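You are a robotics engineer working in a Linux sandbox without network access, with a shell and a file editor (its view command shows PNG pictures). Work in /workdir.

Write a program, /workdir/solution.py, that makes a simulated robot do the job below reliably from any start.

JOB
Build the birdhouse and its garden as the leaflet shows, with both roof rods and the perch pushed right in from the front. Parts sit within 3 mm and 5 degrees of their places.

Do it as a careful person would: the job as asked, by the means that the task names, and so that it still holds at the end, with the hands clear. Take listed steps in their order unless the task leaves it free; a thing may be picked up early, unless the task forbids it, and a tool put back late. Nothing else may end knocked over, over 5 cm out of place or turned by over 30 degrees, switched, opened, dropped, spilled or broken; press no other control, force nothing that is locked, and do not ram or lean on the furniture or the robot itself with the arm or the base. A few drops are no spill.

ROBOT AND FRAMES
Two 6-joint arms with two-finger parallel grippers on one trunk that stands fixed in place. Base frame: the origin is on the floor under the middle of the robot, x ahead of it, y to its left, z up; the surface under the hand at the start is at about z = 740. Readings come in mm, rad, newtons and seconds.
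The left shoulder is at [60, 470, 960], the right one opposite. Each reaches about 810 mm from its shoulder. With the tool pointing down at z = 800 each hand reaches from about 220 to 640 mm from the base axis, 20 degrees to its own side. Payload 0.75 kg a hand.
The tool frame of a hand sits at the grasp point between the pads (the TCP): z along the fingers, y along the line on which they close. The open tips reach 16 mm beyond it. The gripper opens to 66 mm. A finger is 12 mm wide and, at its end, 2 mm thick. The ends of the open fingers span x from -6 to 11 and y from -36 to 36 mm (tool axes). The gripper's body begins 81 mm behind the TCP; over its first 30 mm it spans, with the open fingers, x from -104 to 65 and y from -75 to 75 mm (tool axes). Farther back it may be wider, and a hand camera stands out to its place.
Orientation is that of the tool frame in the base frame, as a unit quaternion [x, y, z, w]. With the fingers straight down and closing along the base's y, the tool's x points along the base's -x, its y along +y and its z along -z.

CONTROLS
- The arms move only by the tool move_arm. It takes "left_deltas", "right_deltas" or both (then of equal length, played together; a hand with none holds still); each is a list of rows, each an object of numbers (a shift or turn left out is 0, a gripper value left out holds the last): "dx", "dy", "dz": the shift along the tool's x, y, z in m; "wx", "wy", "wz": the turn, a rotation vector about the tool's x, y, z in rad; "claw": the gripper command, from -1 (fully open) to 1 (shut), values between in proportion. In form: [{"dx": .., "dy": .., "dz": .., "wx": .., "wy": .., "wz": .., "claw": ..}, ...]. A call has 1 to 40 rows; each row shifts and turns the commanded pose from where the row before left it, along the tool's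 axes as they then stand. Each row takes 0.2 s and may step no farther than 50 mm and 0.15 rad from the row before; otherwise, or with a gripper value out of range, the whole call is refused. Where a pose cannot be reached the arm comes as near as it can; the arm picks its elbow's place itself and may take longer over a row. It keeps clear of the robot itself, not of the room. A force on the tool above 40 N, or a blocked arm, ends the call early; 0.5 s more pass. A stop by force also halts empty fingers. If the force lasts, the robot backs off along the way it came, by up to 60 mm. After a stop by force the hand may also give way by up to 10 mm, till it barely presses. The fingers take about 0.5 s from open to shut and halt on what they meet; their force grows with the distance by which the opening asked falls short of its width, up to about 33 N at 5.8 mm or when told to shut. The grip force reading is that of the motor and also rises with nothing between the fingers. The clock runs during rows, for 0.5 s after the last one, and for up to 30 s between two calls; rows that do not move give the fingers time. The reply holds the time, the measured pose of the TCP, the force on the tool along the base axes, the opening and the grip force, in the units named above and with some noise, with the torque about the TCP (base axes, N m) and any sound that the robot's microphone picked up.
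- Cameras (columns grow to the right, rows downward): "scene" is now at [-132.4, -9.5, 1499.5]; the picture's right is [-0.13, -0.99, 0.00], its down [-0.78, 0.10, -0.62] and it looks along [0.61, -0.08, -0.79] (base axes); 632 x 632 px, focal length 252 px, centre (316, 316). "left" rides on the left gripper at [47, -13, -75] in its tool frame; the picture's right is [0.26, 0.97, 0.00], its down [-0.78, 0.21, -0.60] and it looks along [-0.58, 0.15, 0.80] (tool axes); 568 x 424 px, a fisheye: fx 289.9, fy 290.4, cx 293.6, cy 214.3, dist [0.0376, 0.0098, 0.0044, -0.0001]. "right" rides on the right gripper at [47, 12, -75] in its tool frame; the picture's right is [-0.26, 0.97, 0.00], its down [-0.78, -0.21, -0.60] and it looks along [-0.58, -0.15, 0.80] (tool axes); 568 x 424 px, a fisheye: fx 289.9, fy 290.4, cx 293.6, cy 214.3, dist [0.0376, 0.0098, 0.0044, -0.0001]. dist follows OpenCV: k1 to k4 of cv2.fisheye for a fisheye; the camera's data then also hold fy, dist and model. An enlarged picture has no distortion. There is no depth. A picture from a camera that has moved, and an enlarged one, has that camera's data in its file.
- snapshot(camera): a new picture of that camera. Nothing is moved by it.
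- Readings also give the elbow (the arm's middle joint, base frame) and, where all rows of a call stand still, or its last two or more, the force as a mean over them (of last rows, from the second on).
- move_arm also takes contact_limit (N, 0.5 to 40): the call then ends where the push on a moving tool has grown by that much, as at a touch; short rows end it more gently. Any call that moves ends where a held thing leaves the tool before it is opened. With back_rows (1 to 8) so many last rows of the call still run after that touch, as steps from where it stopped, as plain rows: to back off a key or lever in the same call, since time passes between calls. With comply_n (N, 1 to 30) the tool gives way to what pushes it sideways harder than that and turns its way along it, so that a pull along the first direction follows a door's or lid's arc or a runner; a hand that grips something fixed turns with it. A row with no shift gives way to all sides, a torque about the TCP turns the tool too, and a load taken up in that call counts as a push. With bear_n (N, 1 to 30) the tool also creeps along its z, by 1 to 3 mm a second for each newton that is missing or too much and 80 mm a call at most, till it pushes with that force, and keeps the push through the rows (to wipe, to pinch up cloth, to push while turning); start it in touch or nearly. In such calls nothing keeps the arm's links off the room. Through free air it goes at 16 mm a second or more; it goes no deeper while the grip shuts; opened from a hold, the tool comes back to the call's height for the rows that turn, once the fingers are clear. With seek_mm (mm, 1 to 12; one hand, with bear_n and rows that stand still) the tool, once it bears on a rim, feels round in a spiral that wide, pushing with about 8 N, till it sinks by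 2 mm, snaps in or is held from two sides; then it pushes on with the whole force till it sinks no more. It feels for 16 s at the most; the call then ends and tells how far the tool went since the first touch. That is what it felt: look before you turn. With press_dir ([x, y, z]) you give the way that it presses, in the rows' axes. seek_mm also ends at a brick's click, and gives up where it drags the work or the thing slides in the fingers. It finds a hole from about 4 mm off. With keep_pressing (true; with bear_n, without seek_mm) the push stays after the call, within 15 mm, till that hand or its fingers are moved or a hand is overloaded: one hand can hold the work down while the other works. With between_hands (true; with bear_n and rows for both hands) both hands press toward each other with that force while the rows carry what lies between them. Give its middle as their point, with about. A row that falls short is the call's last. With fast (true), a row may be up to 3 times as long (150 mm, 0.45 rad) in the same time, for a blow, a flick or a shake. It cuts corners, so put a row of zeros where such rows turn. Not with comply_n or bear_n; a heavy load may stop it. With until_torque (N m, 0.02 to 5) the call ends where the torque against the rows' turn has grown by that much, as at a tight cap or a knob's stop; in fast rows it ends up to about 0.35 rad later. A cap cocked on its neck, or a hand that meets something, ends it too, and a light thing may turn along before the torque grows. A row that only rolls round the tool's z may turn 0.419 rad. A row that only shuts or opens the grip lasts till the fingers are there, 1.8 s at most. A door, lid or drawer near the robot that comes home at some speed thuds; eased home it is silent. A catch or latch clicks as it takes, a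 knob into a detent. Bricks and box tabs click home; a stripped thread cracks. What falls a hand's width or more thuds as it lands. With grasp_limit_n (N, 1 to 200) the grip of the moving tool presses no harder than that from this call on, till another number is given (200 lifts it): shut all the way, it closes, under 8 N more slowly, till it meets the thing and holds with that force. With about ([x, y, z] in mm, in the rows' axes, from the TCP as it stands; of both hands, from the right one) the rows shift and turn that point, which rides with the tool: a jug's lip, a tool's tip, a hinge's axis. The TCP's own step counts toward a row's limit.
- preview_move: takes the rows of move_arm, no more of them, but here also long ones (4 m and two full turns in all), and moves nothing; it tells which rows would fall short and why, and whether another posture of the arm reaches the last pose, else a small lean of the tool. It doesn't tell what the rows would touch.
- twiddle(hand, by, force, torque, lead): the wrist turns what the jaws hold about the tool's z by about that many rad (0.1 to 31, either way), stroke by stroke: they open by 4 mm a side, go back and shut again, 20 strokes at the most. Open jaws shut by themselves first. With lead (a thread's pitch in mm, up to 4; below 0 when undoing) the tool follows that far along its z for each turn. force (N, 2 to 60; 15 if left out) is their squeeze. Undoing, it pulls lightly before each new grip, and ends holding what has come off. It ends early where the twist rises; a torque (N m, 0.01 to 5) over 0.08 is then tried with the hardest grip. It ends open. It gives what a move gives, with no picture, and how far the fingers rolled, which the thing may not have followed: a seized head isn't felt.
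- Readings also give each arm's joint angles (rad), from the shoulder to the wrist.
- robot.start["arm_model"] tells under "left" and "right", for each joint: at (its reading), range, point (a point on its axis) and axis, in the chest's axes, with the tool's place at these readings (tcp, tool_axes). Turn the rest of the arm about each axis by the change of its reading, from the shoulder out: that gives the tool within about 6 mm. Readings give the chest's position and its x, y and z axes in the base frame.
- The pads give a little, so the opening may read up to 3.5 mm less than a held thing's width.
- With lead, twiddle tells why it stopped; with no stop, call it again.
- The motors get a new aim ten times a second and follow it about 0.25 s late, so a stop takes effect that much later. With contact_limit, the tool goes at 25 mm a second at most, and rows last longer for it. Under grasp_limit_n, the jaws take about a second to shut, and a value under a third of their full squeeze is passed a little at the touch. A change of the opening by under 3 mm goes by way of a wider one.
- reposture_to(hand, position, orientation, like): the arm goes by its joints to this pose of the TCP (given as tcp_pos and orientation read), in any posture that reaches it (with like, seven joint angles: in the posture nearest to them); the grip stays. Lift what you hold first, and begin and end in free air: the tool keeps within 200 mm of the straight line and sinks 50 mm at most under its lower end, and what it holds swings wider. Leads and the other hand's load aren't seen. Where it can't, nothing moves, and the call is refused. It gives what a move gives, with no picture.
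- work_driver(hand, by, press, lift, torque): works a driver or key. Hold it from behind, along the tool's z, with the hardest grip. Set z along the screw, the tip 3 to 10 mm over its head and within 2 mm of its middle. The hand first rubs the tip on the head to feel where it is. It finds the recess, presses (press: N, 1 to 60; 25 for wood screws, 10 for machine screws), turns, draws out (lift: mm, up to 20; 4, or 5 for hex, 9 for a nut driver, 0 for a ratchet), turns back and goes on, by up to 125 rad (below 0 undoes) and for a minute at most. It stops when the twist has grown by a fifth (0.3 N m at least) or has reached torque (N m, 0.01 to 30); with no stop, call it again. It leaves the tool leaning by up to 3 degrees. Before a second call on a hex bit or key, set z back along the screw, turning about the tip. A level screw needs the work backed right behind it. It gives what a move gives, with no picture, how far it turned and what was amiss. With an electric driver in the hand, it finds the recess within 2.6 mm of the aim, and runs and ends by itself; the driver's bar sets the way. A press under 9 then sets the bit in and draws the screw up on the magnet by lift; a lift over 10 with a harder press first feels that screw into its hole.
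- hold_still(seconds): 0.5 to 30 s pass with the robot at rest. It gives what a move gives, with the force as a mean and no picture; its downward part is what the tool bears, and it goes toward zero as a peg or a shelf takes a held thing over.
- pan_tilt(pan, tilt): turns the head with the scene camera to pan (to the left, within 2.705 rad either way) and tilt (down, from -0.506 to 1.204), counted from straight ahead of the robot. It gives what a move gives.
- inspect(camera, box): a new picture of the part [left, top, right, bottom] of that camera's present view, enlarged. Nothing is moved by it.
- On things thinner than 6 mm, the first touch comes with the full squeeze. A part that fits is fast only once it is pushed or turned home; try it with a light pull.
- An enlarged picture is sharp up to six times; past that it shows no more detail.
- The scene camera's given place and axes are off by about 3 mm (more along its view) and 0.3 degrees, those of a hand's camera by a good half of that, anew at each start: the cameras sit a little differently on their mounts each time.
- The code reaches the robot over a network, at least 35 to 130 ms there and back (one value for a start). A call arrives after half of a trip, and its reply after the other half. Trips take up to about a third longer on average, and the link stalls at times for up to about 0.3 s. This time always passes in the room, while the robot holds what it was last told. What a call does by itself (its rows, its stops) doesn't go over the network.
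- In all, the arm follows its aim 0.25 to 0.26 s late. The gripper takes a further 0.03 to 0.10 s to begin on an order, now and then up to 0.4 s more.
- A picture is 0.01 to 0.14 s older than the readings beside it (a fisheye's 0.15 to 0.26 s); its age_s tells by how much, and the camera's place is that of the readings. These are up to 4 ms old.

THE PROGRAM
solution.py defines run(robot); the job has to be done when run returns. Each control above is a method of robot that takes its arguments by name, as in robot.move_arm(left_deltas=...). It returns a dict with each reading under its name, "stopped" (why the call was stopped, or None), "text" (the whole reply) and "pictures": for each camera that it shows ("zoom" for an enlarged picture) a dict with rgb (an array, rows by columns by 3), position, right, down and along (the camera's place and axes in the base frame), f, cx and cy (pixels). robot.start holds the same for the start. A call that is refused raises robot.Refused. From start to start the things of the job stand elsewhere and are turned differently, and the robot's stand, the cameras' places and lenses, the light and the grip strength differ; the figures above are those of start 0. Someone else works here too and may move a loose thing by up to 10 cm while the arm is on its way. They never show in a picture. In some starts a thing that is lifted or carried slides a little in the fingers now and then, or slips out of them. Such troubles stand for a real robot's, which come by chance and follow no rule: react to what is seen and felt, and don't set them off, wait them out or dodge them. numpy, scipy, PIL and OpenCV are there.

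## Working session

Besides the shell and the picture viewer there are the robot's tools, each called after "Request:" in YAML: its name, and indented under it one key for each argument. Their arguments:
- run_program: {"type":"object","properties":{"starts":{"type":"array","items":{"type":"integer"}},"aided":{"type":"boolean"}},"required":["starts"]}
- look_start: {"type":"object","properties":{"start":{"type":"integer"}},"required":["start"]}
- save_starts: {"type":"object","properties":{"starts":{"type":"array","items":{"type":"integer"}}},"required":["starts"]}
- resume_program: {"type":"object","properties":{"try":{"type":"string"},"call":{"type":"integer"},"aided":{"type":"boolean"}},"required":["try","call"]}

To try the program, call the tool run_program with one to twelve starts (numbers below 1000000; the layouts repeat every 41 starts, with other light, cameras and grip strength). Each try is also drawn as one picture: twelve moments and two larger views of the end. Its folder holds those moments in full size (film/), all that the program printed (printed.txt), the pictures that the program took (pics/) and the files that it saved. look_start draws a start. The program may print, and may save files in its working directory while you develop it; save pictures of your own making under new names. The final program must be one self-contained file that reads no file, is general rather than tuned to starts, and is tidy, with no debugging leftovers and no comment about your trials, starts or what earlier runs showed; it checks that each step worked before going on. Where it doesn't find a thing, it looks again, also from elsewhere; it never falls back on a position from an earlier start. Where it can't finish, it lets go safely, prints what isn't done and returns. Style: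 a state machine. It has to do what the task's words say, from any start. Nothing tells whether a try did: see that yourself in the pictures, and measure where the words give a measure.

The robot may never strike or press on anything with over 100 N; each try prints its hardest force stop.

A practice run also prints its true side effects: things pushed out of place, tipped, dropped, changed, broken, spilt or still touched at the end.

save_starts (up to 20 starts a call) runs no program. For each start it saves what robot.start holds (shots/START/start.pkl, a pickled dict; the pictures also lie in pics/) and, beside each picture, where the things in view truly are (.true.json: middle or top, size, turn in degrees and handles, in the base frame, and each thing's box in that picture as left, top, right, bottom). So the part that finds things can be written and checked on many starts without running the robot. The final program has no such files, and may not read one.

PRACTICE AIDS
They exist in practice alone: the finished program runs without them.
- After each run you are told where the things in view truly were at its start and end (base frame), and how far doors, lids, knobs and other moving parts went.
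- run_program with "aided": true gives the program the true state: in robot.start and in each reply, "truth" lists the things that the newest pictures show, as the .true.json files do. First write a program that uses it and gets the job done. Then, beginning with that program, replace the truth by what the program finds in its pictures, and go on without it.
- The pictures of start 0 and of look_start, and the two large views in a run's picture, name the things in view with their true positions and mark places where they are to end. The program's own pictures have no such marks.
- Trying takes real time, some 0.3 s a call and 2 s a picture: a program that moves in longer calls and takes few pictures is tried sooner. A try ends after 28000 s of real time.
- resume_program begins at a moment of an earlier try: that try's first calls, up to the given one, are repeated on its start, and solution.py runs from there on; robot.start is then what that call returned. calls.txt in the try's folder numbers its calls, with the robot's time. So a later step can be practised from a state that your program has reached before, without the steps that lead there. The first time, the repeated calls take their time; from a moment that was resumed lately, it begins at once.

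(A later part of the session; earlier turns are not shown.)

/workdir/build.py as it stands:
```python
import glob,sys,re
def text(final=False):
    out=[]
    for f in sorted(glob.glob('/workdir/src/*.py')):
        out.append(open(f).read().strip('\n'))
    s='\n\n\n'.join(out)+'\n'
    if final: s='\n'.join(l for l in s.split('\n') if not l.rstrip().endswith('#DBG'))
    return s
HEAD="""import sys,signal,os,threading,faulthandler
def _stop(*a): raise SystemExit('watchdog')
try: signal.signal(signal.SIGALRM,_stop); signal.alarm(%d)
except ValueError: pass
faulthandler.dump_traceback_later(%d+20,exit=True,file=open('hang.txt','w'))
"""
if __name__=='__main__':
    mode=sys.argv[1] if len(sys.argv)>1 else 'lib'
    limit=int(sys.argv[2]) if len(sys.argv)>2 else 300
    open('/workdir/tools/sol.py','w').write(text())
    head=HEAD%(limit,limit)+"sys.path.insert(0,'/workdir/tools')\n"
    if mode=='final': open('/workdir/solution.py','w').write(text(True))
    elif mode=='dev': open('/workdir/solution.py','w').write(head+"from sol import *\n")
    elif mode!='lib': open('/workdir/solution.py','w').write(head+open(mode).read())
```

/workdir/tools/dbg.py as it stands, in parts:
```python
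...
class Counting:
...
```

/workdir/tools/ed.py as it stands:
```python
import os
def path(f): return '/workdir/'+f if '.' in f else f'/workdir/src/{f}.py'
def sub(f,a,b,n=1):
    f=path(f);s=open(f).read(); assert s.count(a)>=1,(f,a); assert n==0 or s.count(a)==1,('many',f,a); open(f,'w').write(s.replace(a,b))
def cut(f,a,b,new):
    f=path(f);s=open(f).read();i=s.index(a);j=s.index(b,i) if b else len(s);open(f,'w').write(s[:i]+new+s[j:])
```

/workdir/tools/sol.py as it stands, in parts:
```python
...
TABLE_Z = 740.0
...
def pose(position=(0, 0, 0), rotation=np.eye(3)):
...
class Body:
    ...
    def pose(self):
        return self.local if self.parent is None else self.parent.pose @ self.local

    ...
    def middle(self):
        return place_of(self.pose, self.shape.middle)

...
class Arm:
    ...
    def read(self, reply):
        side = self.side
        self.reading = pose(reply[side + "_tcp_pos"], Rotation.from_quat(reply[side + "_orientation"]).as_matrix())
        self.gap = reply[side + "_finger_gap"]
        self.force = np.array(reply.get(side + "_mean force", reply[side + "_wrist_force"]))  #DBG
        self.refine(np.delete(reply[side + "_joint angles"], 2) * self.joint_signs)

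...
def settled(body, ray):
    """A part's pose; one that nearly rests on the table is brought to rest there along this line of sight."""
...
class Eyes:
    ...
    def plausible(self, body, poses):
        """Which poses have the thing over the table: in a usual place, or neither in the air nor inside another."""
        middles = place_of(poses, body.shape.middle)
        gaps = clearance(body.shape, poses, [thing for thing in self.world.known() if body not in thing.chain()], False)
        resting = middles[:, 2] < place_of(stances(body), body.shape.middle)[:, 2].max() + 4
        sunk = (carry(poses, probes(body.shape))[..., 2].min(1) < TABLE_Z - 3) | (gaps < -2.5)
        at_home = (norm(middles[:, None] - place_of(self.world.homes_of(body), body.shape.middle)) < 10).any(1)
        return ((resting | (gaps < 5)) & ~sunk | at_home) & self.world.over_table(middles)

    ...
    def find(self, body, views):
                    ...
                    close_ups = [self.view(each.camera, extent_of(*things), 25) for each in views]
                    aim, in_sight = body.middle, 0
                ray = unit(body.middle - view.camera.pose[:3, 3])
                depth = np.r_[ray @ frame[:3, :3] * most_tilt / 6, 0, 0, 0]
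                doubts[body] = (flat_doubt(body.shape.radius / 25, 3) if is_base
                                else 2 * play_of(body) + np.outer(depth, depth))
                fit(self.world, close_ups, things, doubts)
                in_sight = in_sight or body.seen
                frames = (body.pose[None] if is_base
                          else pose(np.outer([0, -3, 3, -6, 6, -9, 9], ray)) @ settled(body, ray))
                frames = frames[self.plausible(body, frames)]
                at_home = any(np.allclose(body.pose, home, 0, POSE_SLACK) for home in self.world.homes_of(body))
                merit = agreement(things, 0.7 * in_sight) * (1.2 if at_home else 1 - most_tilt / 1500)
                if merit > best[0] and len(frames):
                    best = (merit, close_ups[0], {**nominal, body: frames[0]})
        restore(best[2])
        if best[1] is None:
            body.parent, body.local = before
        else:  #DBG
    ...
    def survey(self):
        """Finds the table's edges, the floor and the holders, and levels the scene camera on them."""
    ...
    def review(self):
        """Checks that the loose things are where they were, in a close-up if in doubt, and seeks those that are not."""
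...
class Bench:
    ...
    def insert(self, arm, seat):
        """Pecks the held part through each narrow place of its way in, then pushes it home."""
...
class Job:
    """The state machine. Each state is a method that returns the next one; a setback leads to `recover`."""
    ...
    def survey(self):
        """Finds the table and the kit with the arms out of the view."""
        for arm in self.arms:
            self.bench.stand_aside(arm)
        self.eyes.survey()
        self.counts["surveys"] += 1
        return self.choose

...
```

```bash
cd /workdir && cat > exp/surv.py <<'E'
import os; os.environ['OPENBLAS_NUM_THREADS']='1'
import sol,dbg,cv2,numpy as np
cv2.setNumThreads(1)
def run(robot):
    job=sol.Job(dbg.Counting(robot));job.survey();job.eyes.review()
    for n in sol.LOOSE:
        p=job.world[n]
        print(n,p.known and (p.middle.round().tolist(),(p.pose[:3,:3]@p.shape.axis).round(2).tolist()),end='; ')
E
python3 build.py exp/surv.py 400
```

```text
(no output)
```

Request:
run_program:
  starts: [112,107,128,136]

```text
start 112: the program ran to its end; ended at 21 s after 12 calls; force stops 0; side effects: none; picture: runs/031_start112/film.png
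truly, at the start (base frame, mm): birdhouse floor middle [458.0, 29.0, 749.0], turned 176.0 degrees; plain gable middle [542.0, 401.0, 818.0], turned -12.0 degrees; entrance gable middle [531.0, 346.0, 818.0], turned -12.0 degrees; side wall middle [520.0, 296.0, 796.0], turned -12.0 degrees; roof panel middle [522.0, -239.0, 787.0], turned 163.0 degrees; side wall middle [510.0, 243.0, 796.0], turned -12.0 degrees; roof panel middle [511.0, -291.0, 787.0], turned 163.0 degrees; ridge board middle [533.0, -186.0, 771.0], turned -12.0 degrees; picket fence middle [358.0, 278.0, 770.0], turned 6.0 degrees; wooden tulip middle [293.0, -20.0, 767.0], turned -15.0 degrees; picket fence middle [362.0, 228.0, 770.0], turned 6.0 degrees; wooden tulip middle [284.0, 262.0, 767.0], turned 28.0 degrees; roof rod middle [333.0, -234.0, 765.0], turned -9.0 degrees; roof rod middle [288.0, -227.0, 765.0], turned -9.0 degrees; perch middle [442.0, -162.0, 746.0], turned 159.0 degrees; rod rest middle [332.0, -238.0, 754.0], turned -9.0 degrees
truly, at the end (base frame, mm): birdhouse floor middle [458.0, 29.0, 749.0], turned 176.0 degrees; plain gable middle [542.0, 401.0, 818.0], turned -12.0 degrees; entrance gable middle [531.0, 346.0, 818.0], turned -12.0 degrees; side wall middle [520.0, 296.0, 796.0], turned -12.0 degrees; roof panel middle [522.0, -239.0, 787.0], turned 163.0 degrees; side wall middle [510.0, 243.0, 796.0], turned -12.0 degrees; roof panel middle [511.0, -291.0, 787.0], turned 163.0 degrees; ridge board middle [533.0, -186.0, 771.0], turned -12.0 degrees; picket fence middle [358.0, 278.0, 770.0], turned 6.0 degrees; wooden tulip middle [293.0, -20.0, 767.0], turned -15.0 degrees; picket fence middle [362.0, 228.0, 770.0], turned 6.0 degrees; wooden tulip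 middle [284.0, 262.0, 767.0], turned 28.0 degrees; roof rod middle [333.0, -234.0, 765.0], turned -9.0 degrees; roof rod middle [288.0, -227.0, 765.0], turned -9.0 degrees; perch middle [442.0, -162.0, 746.0], turned 159.0 degrees; garden holder middle [355.0, 303.0, 747.0], turned -84.0 degrees
perch ([444.0, -158.0, 747.0], [-0.38, -0.92, 0.0]); pink tulip ([294.0, -17.0, 767.0], [0.0, 0.0, 1.0]); yellow tulip ([285.0, 265.0, 767.0], [0.0, 0.0, 1.0]);

start 107: the program ran to its end; ended at 20 s after 12 calls; force stops 0; side effects: none; picture: runs/031_start107/film.png
truly, at the start (base frame, mm): birdhouse floor middle [476.0, 52.0, 749.0], turned -79.0 degrees; plain gable middle [507.0, 367.0, 818.0], turned 7.0 degrees; entrance gable middle [514.0, 310.0, 818.0], turned 7.0 degrees; side wall middle [521.0, 260.0, 796.0], turned 7.0 degrees; roof panel middle [527.0, -209.0, 787.0], turned 175.0 degrees; side wall middle [528.0, 206.0, 796.0], turned 7.0 degrees; roof panel middle [527.0, -263.0, 787.0], turned 175.0 degrees; ridge board middle [527.0, -155.0, 771.0], turned 0.0 degrees; picket fence middle [369.0, 255.0, 770.0], turned 0.0 degrees; wooden tulip middle [282.0, 287.0, 767.0], turned 41.0 degrees; picket fence middle [369.0, 205.0, 770.0], turned 0.0 degrees; wooden tulip middle [499.0, 459.0, 767.0], turned 69.0 degrees; roof rod middle [333.0, -162.0, 765.0], turned -6.0 degrees; roof rod middle [288.0, -157.0, 765.0], turned -6.0 degrees; perch middle [419.0, -133.0, 750.0], turned -120.0 degrees; rod rest middle [332.0, -165.0, 754.0], turned -6.0 degrees
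truly, at the end (base frame, mm): birdhouse floor middle [476.0, 52.0, 749.0], turned -79.0 degrees; plain gable middle [507.0, 367.0, 818.0], turned 7.0 degrees; entrance gable middle [514.0, 310.0, 818.0], turned 7.0 degrees; side wall middle [521.0, 260.0, 796.0], turned 7.0 degrees; roof panel middle [527.0, -209.0, 787.0], turned 175.0 degrees; side wall middle [528.0, 206.0, 796.0], turned 7.0 degrees; roof panel middle [527.0, -263.0, 787.0], turned 175.0 degrees; ridge board middle [527.0, -155.0, 771.0], turned 0.0 degrees; picket fence middle [369.0, 255.0, 770.0], turned 0.0 degrees; wooden tulip middle [282.0, 287.0, 767.0], turned 41.0 degrees; picket fence middle [369.0, 205.0, 770.0], turned 0.0 degrees; wooden tulip middle [499.0, 459.0, 767.0], turned 69.0 degrees; roof rod middle [333.0, -162.0, 765.0], turned -6.0 degrees; roof rod middle [288.0, -157.0, 765.0], turned -6.0 degrees; perch middle [419.0, -133.0, 750.0], turned -120.0 degrees
perch ([428.0, -134.0, 744.0], [-0.72, 0.7, 0.0]); pink tulip ([287.0, 288.0, 767.0], [0.0, 0.0, 1.0]); yellow tulip ([503.0, 461.0, 767.0], [0.0, 0.0, 1.0]);

start 128: the program ran to its end; ended at 20 s after 12 calls; force stops 0; side effects: none; picture: runs/031_start128/film.png
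truly, at the start (base frame, mm): birdhouse floor middle [547.0, -16.0, 749.0], turned -110.0 degrees; plain gable middle [587.0, 315.0, 818.0], turned -3.0 degrees; entrance gable middle [584.0, 259.0, 818.0], turned -3.0 degrees; side wall middle [582.0, 208.0, 796.0], turned -3.0 degrees; roof panel middle [566.0, -242.0, 787.0], turned 177.0 degrees; side wall middle [579.0, 154.0, 796.0], turned -3.0 degrees; roof panel middle [569.0, -296.0, 787.0], turned 177.0 degrees; ridge board middle [564.0, -188.0, 771.0], turned 2.0 degrees; picket fence middle [401.0, 226.0, 770.0], turned -18.0 degrees; wooden tulip middle [302.0, -14.0, 767.0], turned 174.0 degrees; picket fence middle [386.0, 179.0, 770.0], turned -18.0 degrees; wooden tulip middle [344.0, 77.0, 767.0], turned 140.0 degrees; roof rod middle [369.0, -275.0, 765.0], turned -2.0 degrees; roof rod middle [324.0, -273.0, 765.0], turned -2.0 degrees; perch middle [421.0, -236.0, 756.0], turned -98.0 degrees; garden holder middle [409.0, 250.0, 747.0], turned -108.0 degrees
truly, at the end (base frame, mm): birdhouse floor middle [547.0, -16.0, 749.0], turned -110.0 degrees; plain gable middle [587.0, 315.0, 818.0], turned -3.0 degrees; entrance gable middle [584.0, 259.0, 818.0], turned -3.0 degrees; side wall middle [582.0, 208.0, 796.0], turned -3.0 degrees; roof panel middle [566.0, -242.0, 787.0], turned 177.0 degrees; side wall middle [579.0, 154.0, 796.0], turned -3.0 degrees; roof panel middle [569.0, -296.0, 787.0], turned 177.0 degrees; ridge board middle [564.0, -188.0, 771.0], turned 2.0 degrees; picket fence middle [401.0, 226.0, 770.0], turned -18.0 degrees; wooden tulip middle [302.0, -14.0, 767.0], turned 174.0 degrees; picket fence middle [386.0, 179.0, 770.0], turned -18.0 degrees; wooden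 tulip middle [344.0, 77.0, 767.0], turned 140.0 degrees; roof rod middle [369.0, -275.0, 765.0], turned -2.0 degrees; roof rod middle [324.0, -273.0, 765.0], turned -2.0 degrees; perch middle [421.0, -236.0, 756.0], turned -98.0 degrees
perch ([425.0, -239.0, 756.0], [0.99, -0.15, -0.04]); pink tulip ([306.0, -16.0, 767.0], [0.0, -0.0, 1.0]); yellow tulip ([347.0, 75.0, 767.0], [0.0, -0.0, 1.0]);

start 136: the program ran to its end; ended at 19 s after 12 calls; force stops 0; side effects: none; picture: runs/031_start136/film.png
truly, at the start (base frame, mm): birdhouse floor middle [455.0, 61.0, 749.0], turned -99.0 degrees; plain gable middle [532.0, 394.0, 818.0], turned -1.0 degrees; entrance gable middle [531.0, 337.0, 818.0], turned -1.0 degrees; side wall middle [531.0, 286.0, 796.0], turned -1.0 degrees; roof panel middle [524.0, -182.0, 787.0], turned -176.0 degrees; side wall middle [530.0, 232.0, 796.0], turned -1.0 degrees; roof panel middle [532.0, -235.0, 787.0], turned -176.0 degrees; ridge board middle [515.0, -128.0, 771.0], turned 9.0 degrees; picket fence middle [373.0, 264.0, 770.0], turned 4.0 degrees; wooden tulip middle [296.0, 222.0, 767.0], turned -3.0 degrees; picket fence middle [377.0, 214.0, 770.0], turned 4.0 degrees; wooden tulip middle [271.0, 309.0, 767.0], turned 52.0 degrees; roof rod middle [319.0, -162.0, 765.0], turned -1.0 degrees; roof rod middle [274.0, -162.0, 765.0], turned -1.0 degrees; perch middle [393.0, -204.0, 746.0], turned -178.0 degrees; rod rest middle [319.0, -166.0, 754.0], turned -1.0 degrees
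truly, at the end (base frame, mm): birdhouse floor middle [455.0, 61.0, 749.0], turned -99.0 degrees; plain gable middle [532.0, 394.0, 818.0], turned -1.0 degrees; entrance gable middle [531.0, 337.0, 818.0], turned -1.0 degrees; side wall middle [531.0, 286.0, 796.0], turned -1.0 degrees; roof panel middle [524.0, -182.0, 787.0], turned -176.0 degrees; side wall middle [530.0, 232.0, 796.0], turned -1.0 degrees; roof panel middle [532.0, -235.0, 787.0], turned -176.0 degrees; ridge board middle [515.0, -128.0, 771.0], turned 9.0 degrees; picket fence middle [373.0, 264.0, 770.0], turned 4.0 degrees; wooden tulip middle [296.0, 222.0, 767.0], turned -3.0 degrees; picket fence middle [377.0, 214.0, 770.0], turned 4.0 degrees; wooden tulip middle [271.0, 309.0, 767.0], turned 52.0 degrees; roof rod middle [319.0, -162.0, 765.0], turned -1.0 degrees; roof rod middle [274.0, -162.0, 765.0], turned -1.0 degrees; perch middle [393.0, -204.0, 746.0], turned -178.0 degrees
perch ([396.0, -204.0, 747.0], [0.05, -1.0, -0.0]); pink tulip ([299.0, 223.0, 767.0], [0.0, 0.0, 1.0]); yellow tulip ([273.0, 310.0, 767.0], [0.0, 0.0, 1.0]);
```

```bash
cd /workdir && python3 - <<'E'
import sys; sys.path.insert(0,'/workdir/tools')
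from ed import *
sub('g_eyes','''                frames = (body.pose[None] if is_base
                          else pose(np.outer([0, -3, 3, -6, 6, -9, 9], ray)) @ settled(body, ray))
''','''                nearby = pose(np.outer([0, -3, 3, -6, 6, -9, 9], ray)) @ body.pose
                frames = nearby[:1] if is_base else np.concatenate([settled(body, ray)[None], nearby])
''')
sub('g_eyes','.min(1) < TABLE_Z - 3) | (gaps','.min(1) < TABLE_Z - 1.2) | (gaps')
E
python3 build.py exp/surv.py 400; grep -i perch runs/031_start107/log.txt | cut -c1-170
```

```text
[  32    8] find perch [(234, 0.55, [418.0, -125.0, 747.0], 42), (223, 0.52, [409.0, -124.0, 757.0], 44), (222, 0.52, [409.0, -124.0, 757.0], 44)]
[  34    8]   fit 15 0.0s perch 46/93% | moved perch 1.5mm 9.9d (1.4s)
[  34    8]   fit 16 0.0s perch 49/89% | moved perch 2.6mm 10.4d (1.6s)
[  34    8]   fit 17 0.0s perch 38/74% | moved perch 5.4mm 4.2d (1.6s)
[  34    8]   fit 18 0.0s perch 38/59% | moved perch 4.9mm 3.7d (1.5s)
[  34    8]   fit 19 0.0s perch 40/83% | moved perch 4.8mm 8.6d (1.5s)
[  34    8] found perch [ 428.08 -133.9   744.21] 45.78 0.88
```

Request:
run_program:
  starts: [107]

```text
start 107: the program ran to its end; ended at 21 s after 12 calls; force stops 0; side effects: none; picture: runs/032_start107/film.png
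truly, at the start (base frame, mm): birdhouse floor middle [476.0, 52.0, 749.0], turned -79.0 degrees; plain gable middle [507.0, 367.0, 818.0], turned 7.0 degrees; entrance gable middle [514.0, 310.0, 818.0], turned 7.0 degrees; side wall middle [521.0, 260.0, 796.0], turned 7.0 degrees; roof panel middle [527.0, -209.0, 787.0], turned 175.0 degrees; side wall middle [528.0, 206.0, 796.0], turned 7.0 degrees; roof panel middle [527.0, -263.0, 787.0], turned 175.0 degrees; ridge board middle [527.0, -155.0, 771.0], turned 0.0 degrees; picket fence middle [369.0, 255.0, 770.0], turned 0.0 degrees; wooden tulip middle [282.0, 287.0, 767.0], turned 41.0 degrees; picket fence middle [369.0, 205.0, 770.0], turned 0.0 degrees; wooden tulip middle [499.0, 459.0, 767.0], turned 69.0 degrees; roof rod middle [333.0, -162.0, 765.0], turned -6.0 degrees; roof rod middle [288.0, -157.0, 765.0], turned -6.0 degrees; perch middle [419.0, -133.0, 750.0], turned -120.0 degrees; rod rest middle [332.0, -165.0, 754.0], turned -6.0 degrees
truly, at the end (base frame, mm): birdhouse floor middle [476.0, 52.0, 749.0], turned -79.0 degrees; plain gable middle [507.0, 367.0, 818.0], turned 7.0 degrees; entrance gable middle [514.0, 310.0, 818.0], turned 7.0 degrees; side wall middle [521.0, 260.0, 796.0], turned 7.0 degrees; roof panel middle [527.0, -209.0, 787.0], turned 175.0 degrees; side wall middle [528.0, 206.0, 796.0], turned 7.0 degrees; roof panel middle [527.0, -263.0, 787.0], turned 175.0 degrees; ridge board middle [527.0, -155.0, 771.0], turned 0.0 degrees; picket fence middle [369.0, 255.0, 770.0], turned 0.0 degrees; wooden tulip middle [282.0, 287.0, 767.0], turned 41.0 degrees; picket fence middle [369.0, 205.0, 770.0], turned 0.0 degrees; wooden tulip middle [499.0, 459.0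, 767.0], turned 69.0 degrees; roof rod middle [333.0, -162.0, 765.0], turned -6.0 degrees; roof rod middle [288.0, -157.0, 765.0], turned -6.0 degrees; perch middle [419.0, -133.0, 750.0], turned -120.0 degrees
perch ([419.0, -132.0, 756.0], [-0.71, 0.68, 0.17]); pink tulip ([286.0, 288.0, 767.0], [0.0, 0.0, 1.0]); yellow tulip ([503.0, 461.0, 767.0], [0.0, 0.0, 1.0]);
```

```bash
cd /workdir && python3 build.py final && python3 -c "
import ast,re
s=open('solution.py').read(); ast.parse(s)
print(len(s.splitlines()), max(map(len,s.splitlines())), re.findall(r'DBG|\blog\(|\bnote\(|open\(|pickle|import .*',s))
import solution
"; python3 -m pyflakes solution.py 2>&1 | head; sed -n 1,25p solution.py; grep -n "while " solution.py; cp solution.py final_033.py; rm -rf src_033; cp -r src src_033
```

```text
2671 120 ['import contextlib', 'import functools', 'import itertools', 'import Counter, namedtuple', 'import cv2', 'import numpy as np', 'import ndimage', 'import Rotation', 'log(']
python3.13: No module named pyflakes
"""Builds the birdhouse kit and its garden with two soft arms.

Every thing on the table has a model whose edges are fitted to the scene and
hand pictures. The same fits calibrate the arms while they work. A state
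machine takes each part through finding, picking, inserting and checking.
Lengths are in mm, angles in rad, and poses are 4 x 4 matrices.
"""
import contextlib
import functools
import itertools
from collections import Counter, namedtuple

import cv2
import numpy as np
from scipy import ndimage
from scipy.spatial.transform import Rotation

DEG = np.pi / 180
X, Y, Z = np.eye(3)
TABLE_Z = 740.0


# ---------------------------------------------------------------- geometry

def pose(position=(0, 0, 0), rotation=np.eye(3)):
4:hand pictures. The same fits calibrate the arms while they work. A state
1123:        """Has the robot take up a posture that it did not keep to while following the tool's poses."""
1822:    while path[0] != here and len(path) < 60:
2249:        while tries[None] < len(PUSHES):
```

```bash
cd /workdir && grep -n "log(" solution.py
```

```text
564:        level = np.log(rgb + 20.0)
```

Request:
run_program:
  starts: [31,32,33,34,35,36,37,38,39,40]

```text
start 31: the program ran to its end; ended at 785 s after 605 calls; force stops 0; side effects: none; picture: runs/033_start31/film.png
truly, at the start (base frame, mm): birdhouse floor middle [389.0, 95.0, 749.0], turned 94.0 degrees; plain gable middle [523.0, 477.0, 818.0], turned 0.0 degrees; entrance gable middle [523.0, 420.0, 818.0], turned 0.0 degrees; side wall middle [524.0, 369.0, 796.0], turned 0.0 degrees; roof panel middle [530.0, -168.0, 787.0], turned 170.0 degrees; side wall middle [524.0, 315.0, 796.0], turned 0.0 degrees; roof panel middle [525.0, -222.0, 787.0], turned 170.0 degrees; ridge board middle [535.0, -114.0, 771.0], turned -5.0 degrees; picket fence middle [387.0, 358.0, 770.0], turned 0.0 degrees; wooden tulip middle [276.0, 307.0, 767.0], turned 38.0 degrees; picket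 fence middle [387.0, 308.0, 770.0], turned 0.0 degrees; wooden tulip middle [356.0, 223.0, 767.0], turned 96.0 degrees; roof rod middle [329.0, -152.0, 765.0], turned -3.0 degrees; roof rod middle [284.0, -150.0, 765.0], turned -3.0 degrees; perch middle [421.0, -137.0, 746.0], turned 12.0 degrees; rod rest middle [328.0, -156.0, 754.0], turned -3.0 degrees
truly, at the end (base frame, mm): birdhouse floor middle [376.0, 122.0, 749.0], turned -41.0 degrees; plain gable middle [426.0, 181.0, 821.0], turned -41.0 degrees; entrance gable middle [363.0, 107.0, 821.0], turned -41.0 degrees; side wall middle [357.0, 179.0, 799.0], turned 49.0 degrees; roof panel middle [425.0, 120.0, 868.0], turned -41.0 degrees; side wall middle [435.0, 112.0, 799.0], turned 49.0 degrees; roof panel middle [367.0, 170.0, 868.0], turned 139.0 degrees; ridge board middle [396.0, 145.0, 892.0], turned 49.0 degrees; picket fence middle [352.0, 20.0, 773.0], turned 140.0 degrees; wooden tulip middle [293.0, 117.0, 777.0], turned -165.0 degrees; picket fence middle [279.0, 83.0, 773.0], turned 139.0 degrees; wooden tulip middle [384.0, 39.0, 777.0], turned 94.0 degrees; roof rod middle [356.0, 165.0, 873.0], turned -41.0 degrees; roof rod middle [420.0, 110.0, 873.0], turned -41.0 degrees; perch middle [351.0, 94.0, 801.0], turned -42.0 degrees; garden holder middle [388.0, 382.0, 747.0], turned -90.0 degrees
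The birdhouse and its garden are built.

start 32: the program ran to its end; ended at 838 s after 632 calls; force stops 0; side effects: none; picture: runs/033_start32/film.png
truly, at the start (base frame, mm): birdhouse floor middle [468.0, -32.0, 749.0], turned -78.0 degrees; plain gable middle [556.0, 367.0, 818.0], turned -3.0 degrees; entrance gable middle [553.0, 310.0, 818.0], turned -3.0 degrees; side wall middle [551.0, 259.0, 796.0], turned -3.0 degrees; roof panel middle [581.0, -244.0, 787.0], turned 170.0 degrees; side wall middle [548.0, 206.0, 796.0], turned -3.0 degrees; roof panel middle [576.0, -297.0, 787.0], turned 170.0 degrees; ridge board middle [586.0, -190.0, 771.0], turned -5.0 degrees; picket fence middle [369.0, 196.0, 770.0], turned -10.0 degrees; wooden tulip middle [516.0, 466.0, 767.0], turned -136.0 degrees; picket fence middle [360.0, 147.0, 770.0], turned -10.0 degrees; wooden tulip middle [380.0, 393.0, 767.0], turned -86.0 degrees; roof rod middle [367.0, -256.0, 765.0], turned -2.0 degrees; roof rod middle [322.0, -254.0, 765.0], turned -2.0 degrees; perch middle [411.0, -258.0, 765.0], turned -2.0 degrees; rod rest middle [366.0, -260.0, 754.0], turned -2.0 degrees
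truly, at the end (base frame, mm): birdhouse floor middle [388.0, -7.0, 749.0], turned -94.0 degrees; plain gable middle [465.0, -13.0, 821.0], turned -94.0 degrees; entrance gable middle [368.0, -6.0, 821.0], turned -94.0 degrees; side wall middle [422.0, 42.0, 799.0], turned -4.0 degrees; roof panel middle [415.0, -48.0, 868.0], turned -94.0 degrees; side wall middle [414.0, -61.0, 799.0], turned 176.0 degrees; roof panel middle [421.0, 29.0, 868.0], turned 86.0 degrees; ridge board middle [418.0, -9.0, 892.0], turned -4.0 degrees; picket fence middle [292.0, -48.0, 773.0], turned 86.0 degrees; wooden tulip middle [334.0, 57.0, 777.0], turned 154.0 degrees; picket fence middle [299.0, 47.0, 773.0], turned -94.0 degrees; wooden tulip middle [326.0, -63.0, 777.0], turned -27.0 degrees; roof rod middle [403.0, -51.0, 873.0], turned -94.0 degrees; roof rod middle [410.0, 33.0, 873.0], turned -94.0 degrees; perch middle [350.0, -5.0, 801.0], turned 87.0 degrees
The birdhouse and its garden are built.

start 33: the program ran to its end; ended at 915 s after 724 calls; force stops 0; side effects: none; picture: runs/033_start33/film.png
truly, at the start (base frame, mm): birdhouse floor middle [396.0, -5.0, 749.0], turned -3.0 degrees; plain gable middle [588.0, 301.0, 818.0], turned -1.0 degrees; entrance gable middle [588.0, 244.0, 818.0], turned -1.0 degrees; side wall middle [587.0, 193.0, 796.0], turned -1.0 degrees; roof panel middle [552.0, -216.0, 787.0], turned 176.0 degrees; side wall middle [587.0, 139.0, 796.0], turned -1.0 degrees; roof panel middle [553.0, -270.0, 787.0], turned 176.0 degrees; ridge board middle [551.0, -162.0, 771.0], turned 1.0 degrees; picket fence middle [443.0, 215.0, 770.0], turned 4.0 degrees; wooden tulip middle [469.0, 392.0, 767.0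], turned -105.0 degrees; picket fence middle [447.0, 165.0, 770.0], turned 4.0 degrees; wooden tulip middle [352.0, 283.0, 767.0], turned -70.0 degrees; roof rod middle [364.0, -245.0, 765.0], turned -2.0 degrees; roof rod middle [319.0, -243.0, 765.0], turned -2.0 degrees; perch middle [443.0, -219.0, 752.0], turned -88.0 degrees; garden holder middle [441.0, 240.0, 747.0], turned -86.0 degrees
truly, at the end (base frame, mm): birdhouse floor middle [386.0, 16.0, 749.0], turned -89.0 degrees; plain gable middle [463.0, 17.0, 821.0], turned -89.0 degrees; entrance gable middle [366.0, 15.0, 821.0], turned -89.0 degrees; side wall middle [416.0, 68.0, 799.0], turned 1.0 degrees; roof panel middle [416.0, 54.0, 868.0], turned 91.0 degrees; side wall middle [417.0, -36.0, 799.0], turned 1.0 degrees; roof panel middle [417.0, -22.0, 868.0], turned -89.0 degrees; ridge board middle [416.0, 16.0, 892.0], turned 1.0 degrees; picket fence middle [293.0, 62.0, 773.0], turned -89.0 degrees; wooden tulip middle [328.0, 75.0, 777.0], turned 14.0 degrees; picket fence middle [294.0, -33.0, 773.0], turned 90.0 degrees; wooden tulip middle [329.0, -45.0, 777.0], turned 103.0 degrees; roof rod middle [405.0, -26.0, 873.0], turned -89.0 degrees; roof rod middle [404.0, 58.0, 873.0], turned -89.0 degrees; perch middle [348.0, 15.0, 801.0], turned -87.0 degrees
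pick: the fingers are held up short of the entrance gable
The birdhouse and its garden are built.

start 34: the program ran to its end; ended at 897 s after 690 calls; force stops 0; side effects: none; picture: runs/033_start34/film.png
truly, at the start (base frame, mm): birdhouse floor middle [474.0, 43.0, 749.0], turned -82.0 degrees; plain gable middle [540.0, 355.0, 818.0], turned -9.0 degrees; entrance gable middle [532.0, 299.0, 818.0], turned -9.0 degrees; side wall middle [524.0, 248.0, 796.0], turned -9.0 degrees; roof panel middle [512.0, -242.0, 787.0], turned -170.0 degrees; side wall middle [515.0, 195.0, 796.0], turned -9.0 degrees; roof panel middle [526.0, -294.0, 787.0], turned -170.0 degrees; ridge board middle [499.0, -190.0, 771.0], turned 15.0 degrees; picket fence middle [363.0, 294.0, 770.0], turned -14.0 degrees; wooden tulip middle [298.0, 179.0, 767.0], turned 79.0 degrees; picket fence middle [351.0, 245.0, 770.0], turned -14.0 degrees; wooden tulip middle [428.0, 317.0, 750.0], turned -105.0 degrees; roof rod middle [318.0, -162.0, 765.0], turned 5.0 degrees; roof rod middle [273.0, -167.0, 765.0], turned 5.0 degrees; perch middle [363.0, -159.0, 765.0], turned 5.0 degrees; garden holder middle [369.0, 318.0, 747.0], turned -104.0 degrees
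truly, at the end (base frame, mm): birdhouse floor middle [363.0, 42.0, 749.0], turned -81.0 degrees; plain gable middle [439.0, 55.0, 821.0], turned 99.0 degrees; entrance gable middle [344.0, 39.0, 821.0], turned -81.0 degrees; side wall middle [385.0, 98.0, 799.0], turned 10.0 degrees; roof panel middle [399.0, 9.0, 868.0], turned -81.0 degrees; side wall middle [401.0, -4.0, 799.0], turned 9.0 degrees; roof panel middle [387.0, 85.0, 868.0], turned 99.0 degrees; ridge board middle [393.0, 47.0, 892.0], turned 9.0 degrees; picket fence middle [279.0, -20.0, 773.0], turned 99.0 degrees; wooden tulip middle [296.0, 92.0, 777.0], turned -149.0 degrees; picket fence middle [264.0, 74.0, 773.0], turned 99.0 degrees; wooden tulip middle [316.0, -26.0, 777.0], turned 65.0 degrees; roof rod middle [375.0, 87.0, 873.0], turned -81.0 degrees; roof rod middle [389.0, 4.0, 873.0], turned -81.0 degrees; perch middle [326.0, 36.0, 801.0], turned 112.0 degrees; garden holder middle [369.0, 318.0, 747.0], turned -104.0 degrees
check: the perch does not sit right
The birdhouse and its garden are built.

start 35: the program ran to its end; ended at 1112 s after 1603 calls; force stops 0; side effects: none; picture: runs/033_start35/film.png
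truly, at the start (base frame, mm): birdhouse floor middle [555.0, 127.0, 749.0], turned 90.0 degrees; plain gable middle [630.0, 482.0, 818.0], turned -3.0 degrees; entrance gable middle [627.0, 425.0, 818.0], turned -3.0 degrees; side wall middle [624.0, 374.0, 796.0], turned -3.0 degrees; roof panel middle [624.0, -82.0, 787.0], turned 168.0 degrees; side wall middle [621.0, 320.0, 796.0], turned -3.0 degrees; roof panel middle [617.0, -136.0, 787.0], turned 168.0 degrees; ridge board middle [631.0, -29.0, 771.0], turned -7.0 degrees; picket fence middle [432.0, 359.0, 770.0], turned -14.0 degrees; wooden tulip middle [387.0, 181.0, 767.0], turned 45.0 degrees; picket fence middle [420.0, 311.0, 770.0], turned -14.0 degrees; wooden tulip middle [417.0, 536.0, 767.0], turned 64.0 degrees; roof rod middle [415.0, -96.0, 765.0], turned -3.0 degrees; roof rod middle [370.0, -93.0, 765.0], turned -3.0 degrees; perch middle [500.0, -44.0, 746.0], turned 1.0 degrees; rod rest middle [415.0, -100.0, 754.0], turned -3.0 degrees
truly, at the end (base frame, mm): birdhouse floor middle [455.0, 147.0, 749.0], turned -58.0 degrees; plain gable middle [520.0, 188.0, 821.0], turned -58.0 degrees; entrance gable middle [438.0, 137.0, 821.0], turned -58.0 degrees; side wall middle [453.0, 207.0, 799.0], turned 32.0 degrees; roof panel middle [624.0, -82.0, 787.0], turned 168.0 degrees; side wall middle [508.0, 118.0, 799.0], turned 32.0 degrees; roof panel middle [617.0, -136.0, 787.0], turned 168.0 degrees; ridge board middle [631.0, -29.0, 771.0], turned -7.0 degrees; picket fence middle [433.0, 359.0, 770.0], turned -15.0 degrees; wooden tulip middle [446.0, 408.0, 774.0], turned -23.0 degrees; picket fence middle [420.0, 311.0, 770.0], turned -15.0 degrees; wooden tulip middle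 [417.0, 536.0, 767.0], turned 64.0 degrees; roof rod middle [415.0, -96.0, 765.0], turned -3.0 degrees; roof rod middle [370.0, -93.0, 765.0], turned -3.0 degrees; perch middle [500.0, -44.0, 746.0], turned 1.0 degrees; garden holder middle [439.0, 384.0, 747.0], turned -105.0 degrees
dislodge: no hand can bring the ridge to its place
dislodge: no hand can bring the ridge to its place
seek: the ridge is nowhere to be seen
seek: the ridge is nowhere to be seen
seek: the ridge is nowhere to be seen
seek: the ridge is nowhere to be seen
seek: the ridge is nowhere to be seen
seek: the ridge is nowhere to be seen
seek: the ridge is nowhere to be seen
seek: the ridge is nowhere to be seen
Not done: ridge, left roof panel, right roof panel, left rod, right rod, perch, left fence, right fence, pink tulip, yellow tulip.

start 36: the program ran to its end; ended at 840 s after 626 calls; force stops 0; side effects: none; picture: runs/033_start36/film.png
truly, at the start (base frame, mm): birdhouse floor middle [494.0, 169.0, 749.0], turned -92.0 degrees; plain gable middle [532.0, 509.0, 818.0], turned -13.0 degrees; entrance gable middle [520.0, 453.0, 818.0], turned -13.0 degrees; side wall middle [508.0, 404.0, 796.0], turned -13.0 degrees; roof panel middle [526.0, -77.0, 787.0], turned 168.0 degrees; side wall middle [496.0, 351.0, 796.0], turned -13.0 degrees; roof panel middle [520.0, -130.0, 787.0], turned 168.0 degrees; ridge board middle [533.0, -23.0, 771.0], turned -7.0 degrees; picket fence middle [297.0, 327.0, 770.0], turned -16.0 degrees; wooden tulip middle [287.0, 53.0, 767.0], turned 120.0 degrees; picket fence middle [283.0, 279.0, 770.0], turned -16.0 degrees; wooden tulip middle [276.0, 133.0, 767.0], turned 159.0 degrees; roof rod middle [315.0, -84.0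, 765.0], turned 0.0 degrees; roof rod middle [270.0, -84.0, 765.0], turned 0.0 degrees; perch middle [367.0, -43.0, 756.0], turned -110.0 degrees; rod rest middle [315.0, -88.0, 754.0], turned 0.0 degrees
truly, at the end (base frame, mm): birdhouse floor middle [377.0, 169.0, 749.0], turned -31.0 degrees; plain gable middle [417.0, 235.0, 821.0], turned -31.0 degrees; entrance gable middle [366.0, 152.0, 821.0], turned -31.0 degrees; side wall middle [348.0, 222.0, 799.0], turned 59.0 degrees; roof panel middle [360.0, 215.0, 868.0], turned 149.0 degrees; side wall middle [437.0, 168.0, 799.0], turned 59.0 degrees; roof panel middle [425.0, 175.0, 868.0], turned -31.0 degrees; ridge board middle [392.0, 195.0, 892.0], turned -121.0 degrees; picket fence middle [370.0, 65.0, 773.0], turned 149.0 degrees; wooden tulip middle [295.0, 151.0, 777.0], turned 90.0 degrees; picket fence middle [287.0, 114.0, 773.0], turned 149.0 degrees; wooden tulip middle [398.0, 89.0, 777.0], turned -42.0 degrees; roof rod middle [423.0, 164.0, 873.0], turned -31.0 degrees; roof rod middle [351.0, 207.0, 873.0], turned -31.0 degrees; perch middle [357.0, 136.0, 801.0], turned -31.0 degrees; garden holder middle [304.0, 350.0, 747.0], turned -106.0 degrees
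place: the second fence has slid in the fingers
The birdhouse and its garden are built.

start 37: the program ran to its end; ended at 945 s after 673 calls; force stops 0; side effects: none; picture: runs/033_start37/film.png
truly, at the start (base frame, mm): birdhouse floor middle [411.0, 78.0, 749.0], turned 176.0 degrees; plain gable middle [509.0, 411.0, 818.0], turned 10.0 degrees; entrance gable middle [519.0, 355.0, 818.0], turned 10.0 degrees; side wall middle [528.0, 305.0, 796.0], turned 10.0 degrees; roof panel middle [530.0, -140.0, 787.0], turned 176.0 degrees; side wall middle [538.0, 251.0, 796.0], turned 10.0 degrees; roof panel middle [531.0, -194.0, 787.0], turned 176.0 degrees; ridge board middle [530.0, -86.0, 771.0], turned 1.0 degrees; picket fence middle [384.0, 321.0, 770.0], turned 2.0 degrees; wooden tulip middle [304.0, 307.0, 767.0], turned 35.0 degrees; picket fence middle [385.0, 271.0, 770.0], turned 2.0 degrees; wooden tulip middle [266.0, 179.0, 767.0], turned -151.0 degrees; roof rod middle [325.0, -129.0, 765.0], turned 0.0 degrees; roof rod middle [280.0, -129.0, 765.0], turned 0.0 degrees; perch middle [413.0, -105.0, 746.0], turned -146.0 degrees; garden holder middle [383.0, 346.0, 747.0], turned -88.0 degrees
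truly, at the end (base frame, mm): birdhouse floor middle [434.0, 118.0, 749.0], turned -85.0 degrees; plain gable middle [511.0, 124.0, 821.0], turned -85.0 degrees; entrance gable middle [414.0, 117.0, 821.0], turned -85.0 degrees; side wall middle [460.0, 172.0, 799.0], turned 5.0 degrees; roof panel middle [461.0, 159.0, 868.0], turned 94.0 degrees; side wall middle [468.0, 69.0, 799.0], turned 5.0 degrees; roof panel middle [467.0, 82.0, 868.0], turned -86.0 degrees; ridge board middle [464.0, 120.0, 892.0], turned 4.0 degrees; picket fence middle [345.0, 62.0, 773.0], turned 94.0 degrees; wooden tulip middle [372.0, 173.0, 777.0], turned -74.0 degrees; picket fence middle [338.0, 158.0, 773.0], turned -85.0 degrees; wooden tulip middle [381.0, 54.0, 777.0], turned 0.0 degrees; roof rod middle [448.0, 162.0, 873.0], turned -86.0 degrees; roof rod middle [456.0, 78.0, 873.0], turned -86.0 degrees; perch middle [396.0, 115.0, 801.0], turned -88.0 degrees; garden holder middle [383.0, 346.0, 747.0], turned -88.0 degrees
arrange: the right arm was stopped: stopped in row 12 (right hand): the held thing left the tool; the commanded pose is now the measured one
arrange: the right arm was stopped: stopped in row 14 (right hand): the held thing left the tool; the commanded pose is now the measured one
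arrange: the right arm was stopped: stopped in row 14 (right hand): the held thing left the tool; the commanded pose is now the measured one
The birdhouse and its garden are built.

start 38: the program ran to its end; ended at 867 s after 666 calls; force stops 0; side effects: none; picture: runs/033_start38/film.png
truly, at the start (base frame, mm): birdhouse floor middle [475.0, -22.0, 749.0], turned -102.0 degrees; plain gable middle [586.0, 300.0, 818.0], turned 3.0 degrees; entrance gable middle [589.0, 243.0, 818.0], turned 3.0 degrees; side wall middle [592.0, 192.0, 796.0], turned 3.0 degrees; roof panel middle [555.0, -252.0, 787.0], turned 178.0 degrees; side wall middle [594.0, 138.0, 796.0], turned 3.0 degrees; roof panel middle [558.0, -306.0, 787.0], turned 178.0 degrees; ridge board middle [552.0, -198.0, 771.0], turned 3.0 degrees; picket fence middle [453.0, 224.0, 770.0], turned 0.0 degrees; wooden tulip middle [389.0, 300.0, 767.0], turned 128.0 degrees; picket fence middle [453.0, 174.0, 770.0], turned 0.0 degrees; wooden tulip middle [354.0, 227.0, 767.0], turned -53.0 degrees; roof rod middle [389.0, -256.0, 765.0], turned -1.0 degrees; roof rod middle [344.0, -255.0, 765.0], turned -1.0 degrees; perch middle [434.0, -257.0, 765.0], turned -1.0 degrees; rod rest middle [389.0, -260.0, 754.0], turned -1.0 degrees
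truly, at the end (base frame, mm): birdhouse floor middle [391.0, 8.0, 749.0], turned -86.0 degrees; plain gable middle [468.0, 14.0, 821.0], turned -86.0 degrees; entrance gable middle [371.0, 7.0, 821.0], turned -86.0 degrees; side wall middle [417.0, 62.0, 799.0], turned 4.0 degrees; roof panel middle [418.0, 49.0, 868.0], turned 94.0 degrees; side wall middle [425.0, -41.0, 799.0], turned 4.0 degrees; roof panel middle [424.0, -28.0, 868.0], turned -86.0 degrees; ridge board middle [421.0, 11.0, 892.0], turned 5.0 degrees; picket fence middle [302.0, -47.0, 773.0], turned -86.0 degrees; wooden tulip middle [329.0, 64.0, 777.0], turned 66.0 degrees; picket fence middle [295.0, 49.0, 773.0], turned -86.0 degrees; wooden tulip middle [338.0, -56.0, 777.0], turned -103.0 degrees; roof rod middle [407.0, 52.0, 873.0], turned -86.0 degrees; roof rod middle [413.0, -32.0, 873.0], turned -86.0 degrees; perch middle [353.0, 5.0, 801.0], turned 93.0 degrees
place: the perch has slid in the fingers
The birdhouse and its garden are built.

start 39: the program ran to its end; ended at 888 s after 649 calls; force stops 0; side effects: none; picture: runs/033_start39/film.png
truly, at the start (base frame, mm): birdhouse floor middle [512.0, -77.0, 749.0], turned -72.0 degrees; plain gable middle [583.0, 257.0, 818.0], turned -6.0 degrees; entrance gable middle [577.0, 200.0, 818.0], turned -6.0 degrees; side wall middle [572.0, 149.0, 796.0], turned -6.0 degrees; roof panel middle [583.0, -341.0, 787.0], turned 174.0 degrees; side wall middle [567.0, 95.0, 796.0], turned -6.0 degrees; roof panel middle [582.0, -395.0, 787.0], turned 174.0 degrees; ridge board middle [585.0, -287.0, 771.0], turned -1.0 degrees; picket fence middle [431.0, 178.0, 770.0], turned -2.0 degrees;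 wooden tulip middle [395.0, 70.0, 767.0], turned 67.0 degrees; picket fence middle [429.0, 128.0, 770.0], turned -2.0 degrees; wooden tulip middle [328.0, 218.0, 767.0], turned -83.0 degrees; roof rod middle [373.0, -299.0, 765.0], turned 4.0 degrees; roof rod middle [328.0, -302.0, 765.0], turned 4.0 degrees; perch middle [447.0, -249.0, 746.0], turned 16.0 degrees; rod rest middle [372.0, -303.0, 754.0], turned 4.0 degrees
truly, at the end (base frame, mm): birdhouse floor middle [396.0, -38.0, 749.0], turned -88.0 degrees; plain gable middle [473.0, -35.0, 821.0], turned -88.0 degrees; entrance gable middle [376.0, -38.0, 821.0], turned -88.0 degrees; side wall middle [424.0, 15.0, 799.0], turned 2.0 degrees; roof panel middle [427.0, -75.0, 868.0], turned -88.0 degrees; side wall middle [428.0, -89.0, 799.0], turned -178.0 degrees; roof panel middle [425.0, 2.0, 868.0], turned 92.0 degrees; ridge board middle [426.0, -37.0, 892.0], turned 2.0 degrees; picket fence middle [305.0, -89.0, 773.0], turned 92.0 degrees; wooden tulip middle [336.0, 21.0, 777.0], turned -111.0 degrees; picket fence middle [302.0, 7.0, 773.0], turned -88.0 degrees; wooden tulip middle [340.0, -100.0, 777.0], turned 33.0 degrees; roof rod middle [414.0, 5.0, 873.0], turned -88.0 degrees; roof rod middle [416.0, -79.0, 873.0], turned -88.0 degrees; perch middle [358.0, -38.0, 801.0], turned -89.0 degrees; rod rest middle [373.0, -303.0, 754.0], turned 3.0 degrees
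place: the entrance gable has slid in the fingers
The birdhouse and its garden are built.

start 40: the program ran to its end; ended at 1107 s after 842 calls; force stops 0; side effects: none; picture: runs/033_start40/film.png
truly, at the start (base frame, mm): birdhouse floor middle [481.0, -20.0, 749.0], turned -106.0 degrees; plain gable middle [553.0, 341.0, 818.0], turned 1.0 degrees; entrance gable middle [554.0, 284.0, 818.0], turned 1.0 degrees; side wall middle [555.0, 233.0, 796.0], turned 1.0 degrees; roof panel middle [569.0, -287.0, 787.0], turned 178.0 degrees; side wall middle [557.0, 179.0, 796.0], turned 1.0 degrees; roof panel middle [572.0, -341.0, 787.0], turned 178.0 degrees; ridge board middle [566.0, -233.0, 771.0], turned 3.0 degrees; picket fence middle [420.0, 213.0, 770.0], turned -5.0 degrees; wooden tulip middle [320.0, 61.0, 767.0], turned -142.0 degrees; picket fence middle [416.0, 163.0, 770.0], turned -5.0 degrees; wooden tulip middle [328.0, 172.0, 767.0], turned 16.0 degrees; roof rod middle [369.0, -226.0, 765.0], turned -2.0 degrees; roof rod middle [324.0, -225.0, 765.0], turned -2.0 degrees; perch middle [423.0, -180.0, 756.0], turned 141.0 degrees; rod rest middle [369.0, -230.0, 754.0], turned -2.0 degrees
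truly, at the end (base frame, mm): birdhouse floor middle [456.0, 51.0, 749.0], turned -89.0 degrees; plain gable middle [534.0, 52.0, 821.0], turned -89.0 degrees; entrance gable middle [437.0, 51.0, 821.0], turned -89.0 degrees; side wall middle [486.0, 103.0, 799.0], turned 1.0 degrees; roof panel middle [487.0, 13.0, 868.0], turned -89.0 degrees; side wall middle [487.0, 0.0, 799.0], turned 1.0 degrees; roof panel middle [486.0, 90.0, 868.0], turned 91.0 degrees; ridge board middle [486.0, 51.0, 892.0], turned 1.0 degrees; picket fence middle [364.0, 2.0, 773.0], turned 90.0 degrees; wooden tulip middle [398.0, 110.0, 777.0], turned 6.0 degrees; picket fence middle [363.0, 98.0, 773.0], turned -89.0 degrees; wooden tulip middle [399.0, -10.0, 777.0], turned -44.0 degrees; roof rod middle [475.0, 9.0, 873.0], turned -89.0 degrees; roof rod middle [474.0, 94.0, 873.0], turned -89.0 degrees; perch middle [418.0, 50.0, 801.0], turned 91.0 degrees
place: the ridge does not go in
pick: the perch has moved
The birdhouse and its garden are built.
```

```bash
cd /workdir; ls runs/033_start35; cat runs/033_start34/printed.txt | head -5; grep -l "truly" -r runs/033_start34 --include=*.txt --include=*.json | head; ls tools exp
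```

```text
calls.txt
film
film.png
pics
printed.txt
solution.py
check: the perch does not sit right
The birdhouse and its garden are built.
exp:
aim.py
cal1.pkl
cal1.py
cal2.py
dev.py
dev_d.py
dev_r.py
dith.py
e1.py
f1.py
h1.py
m1.py
m2.py
m3.py
m4.py
n1.py
n2.py
n3.py
outline.py
outline2.py
p1.py
p2.py
r1.py
sag.py
sagfit.py
surv.py
t1.py
t2.py
t29.py
t3.py
t4.py
t5.py
t6.py
t7.py
tulip.py

tools:
__pycache__
cam.py
dbg.py
dry.sh
ed.py
events.py
final.py
fits.py
kin.py
last.py
lg.py
mont.py
plot.py
res.sh
rods.py
sol.py
top.py
truth.py
```

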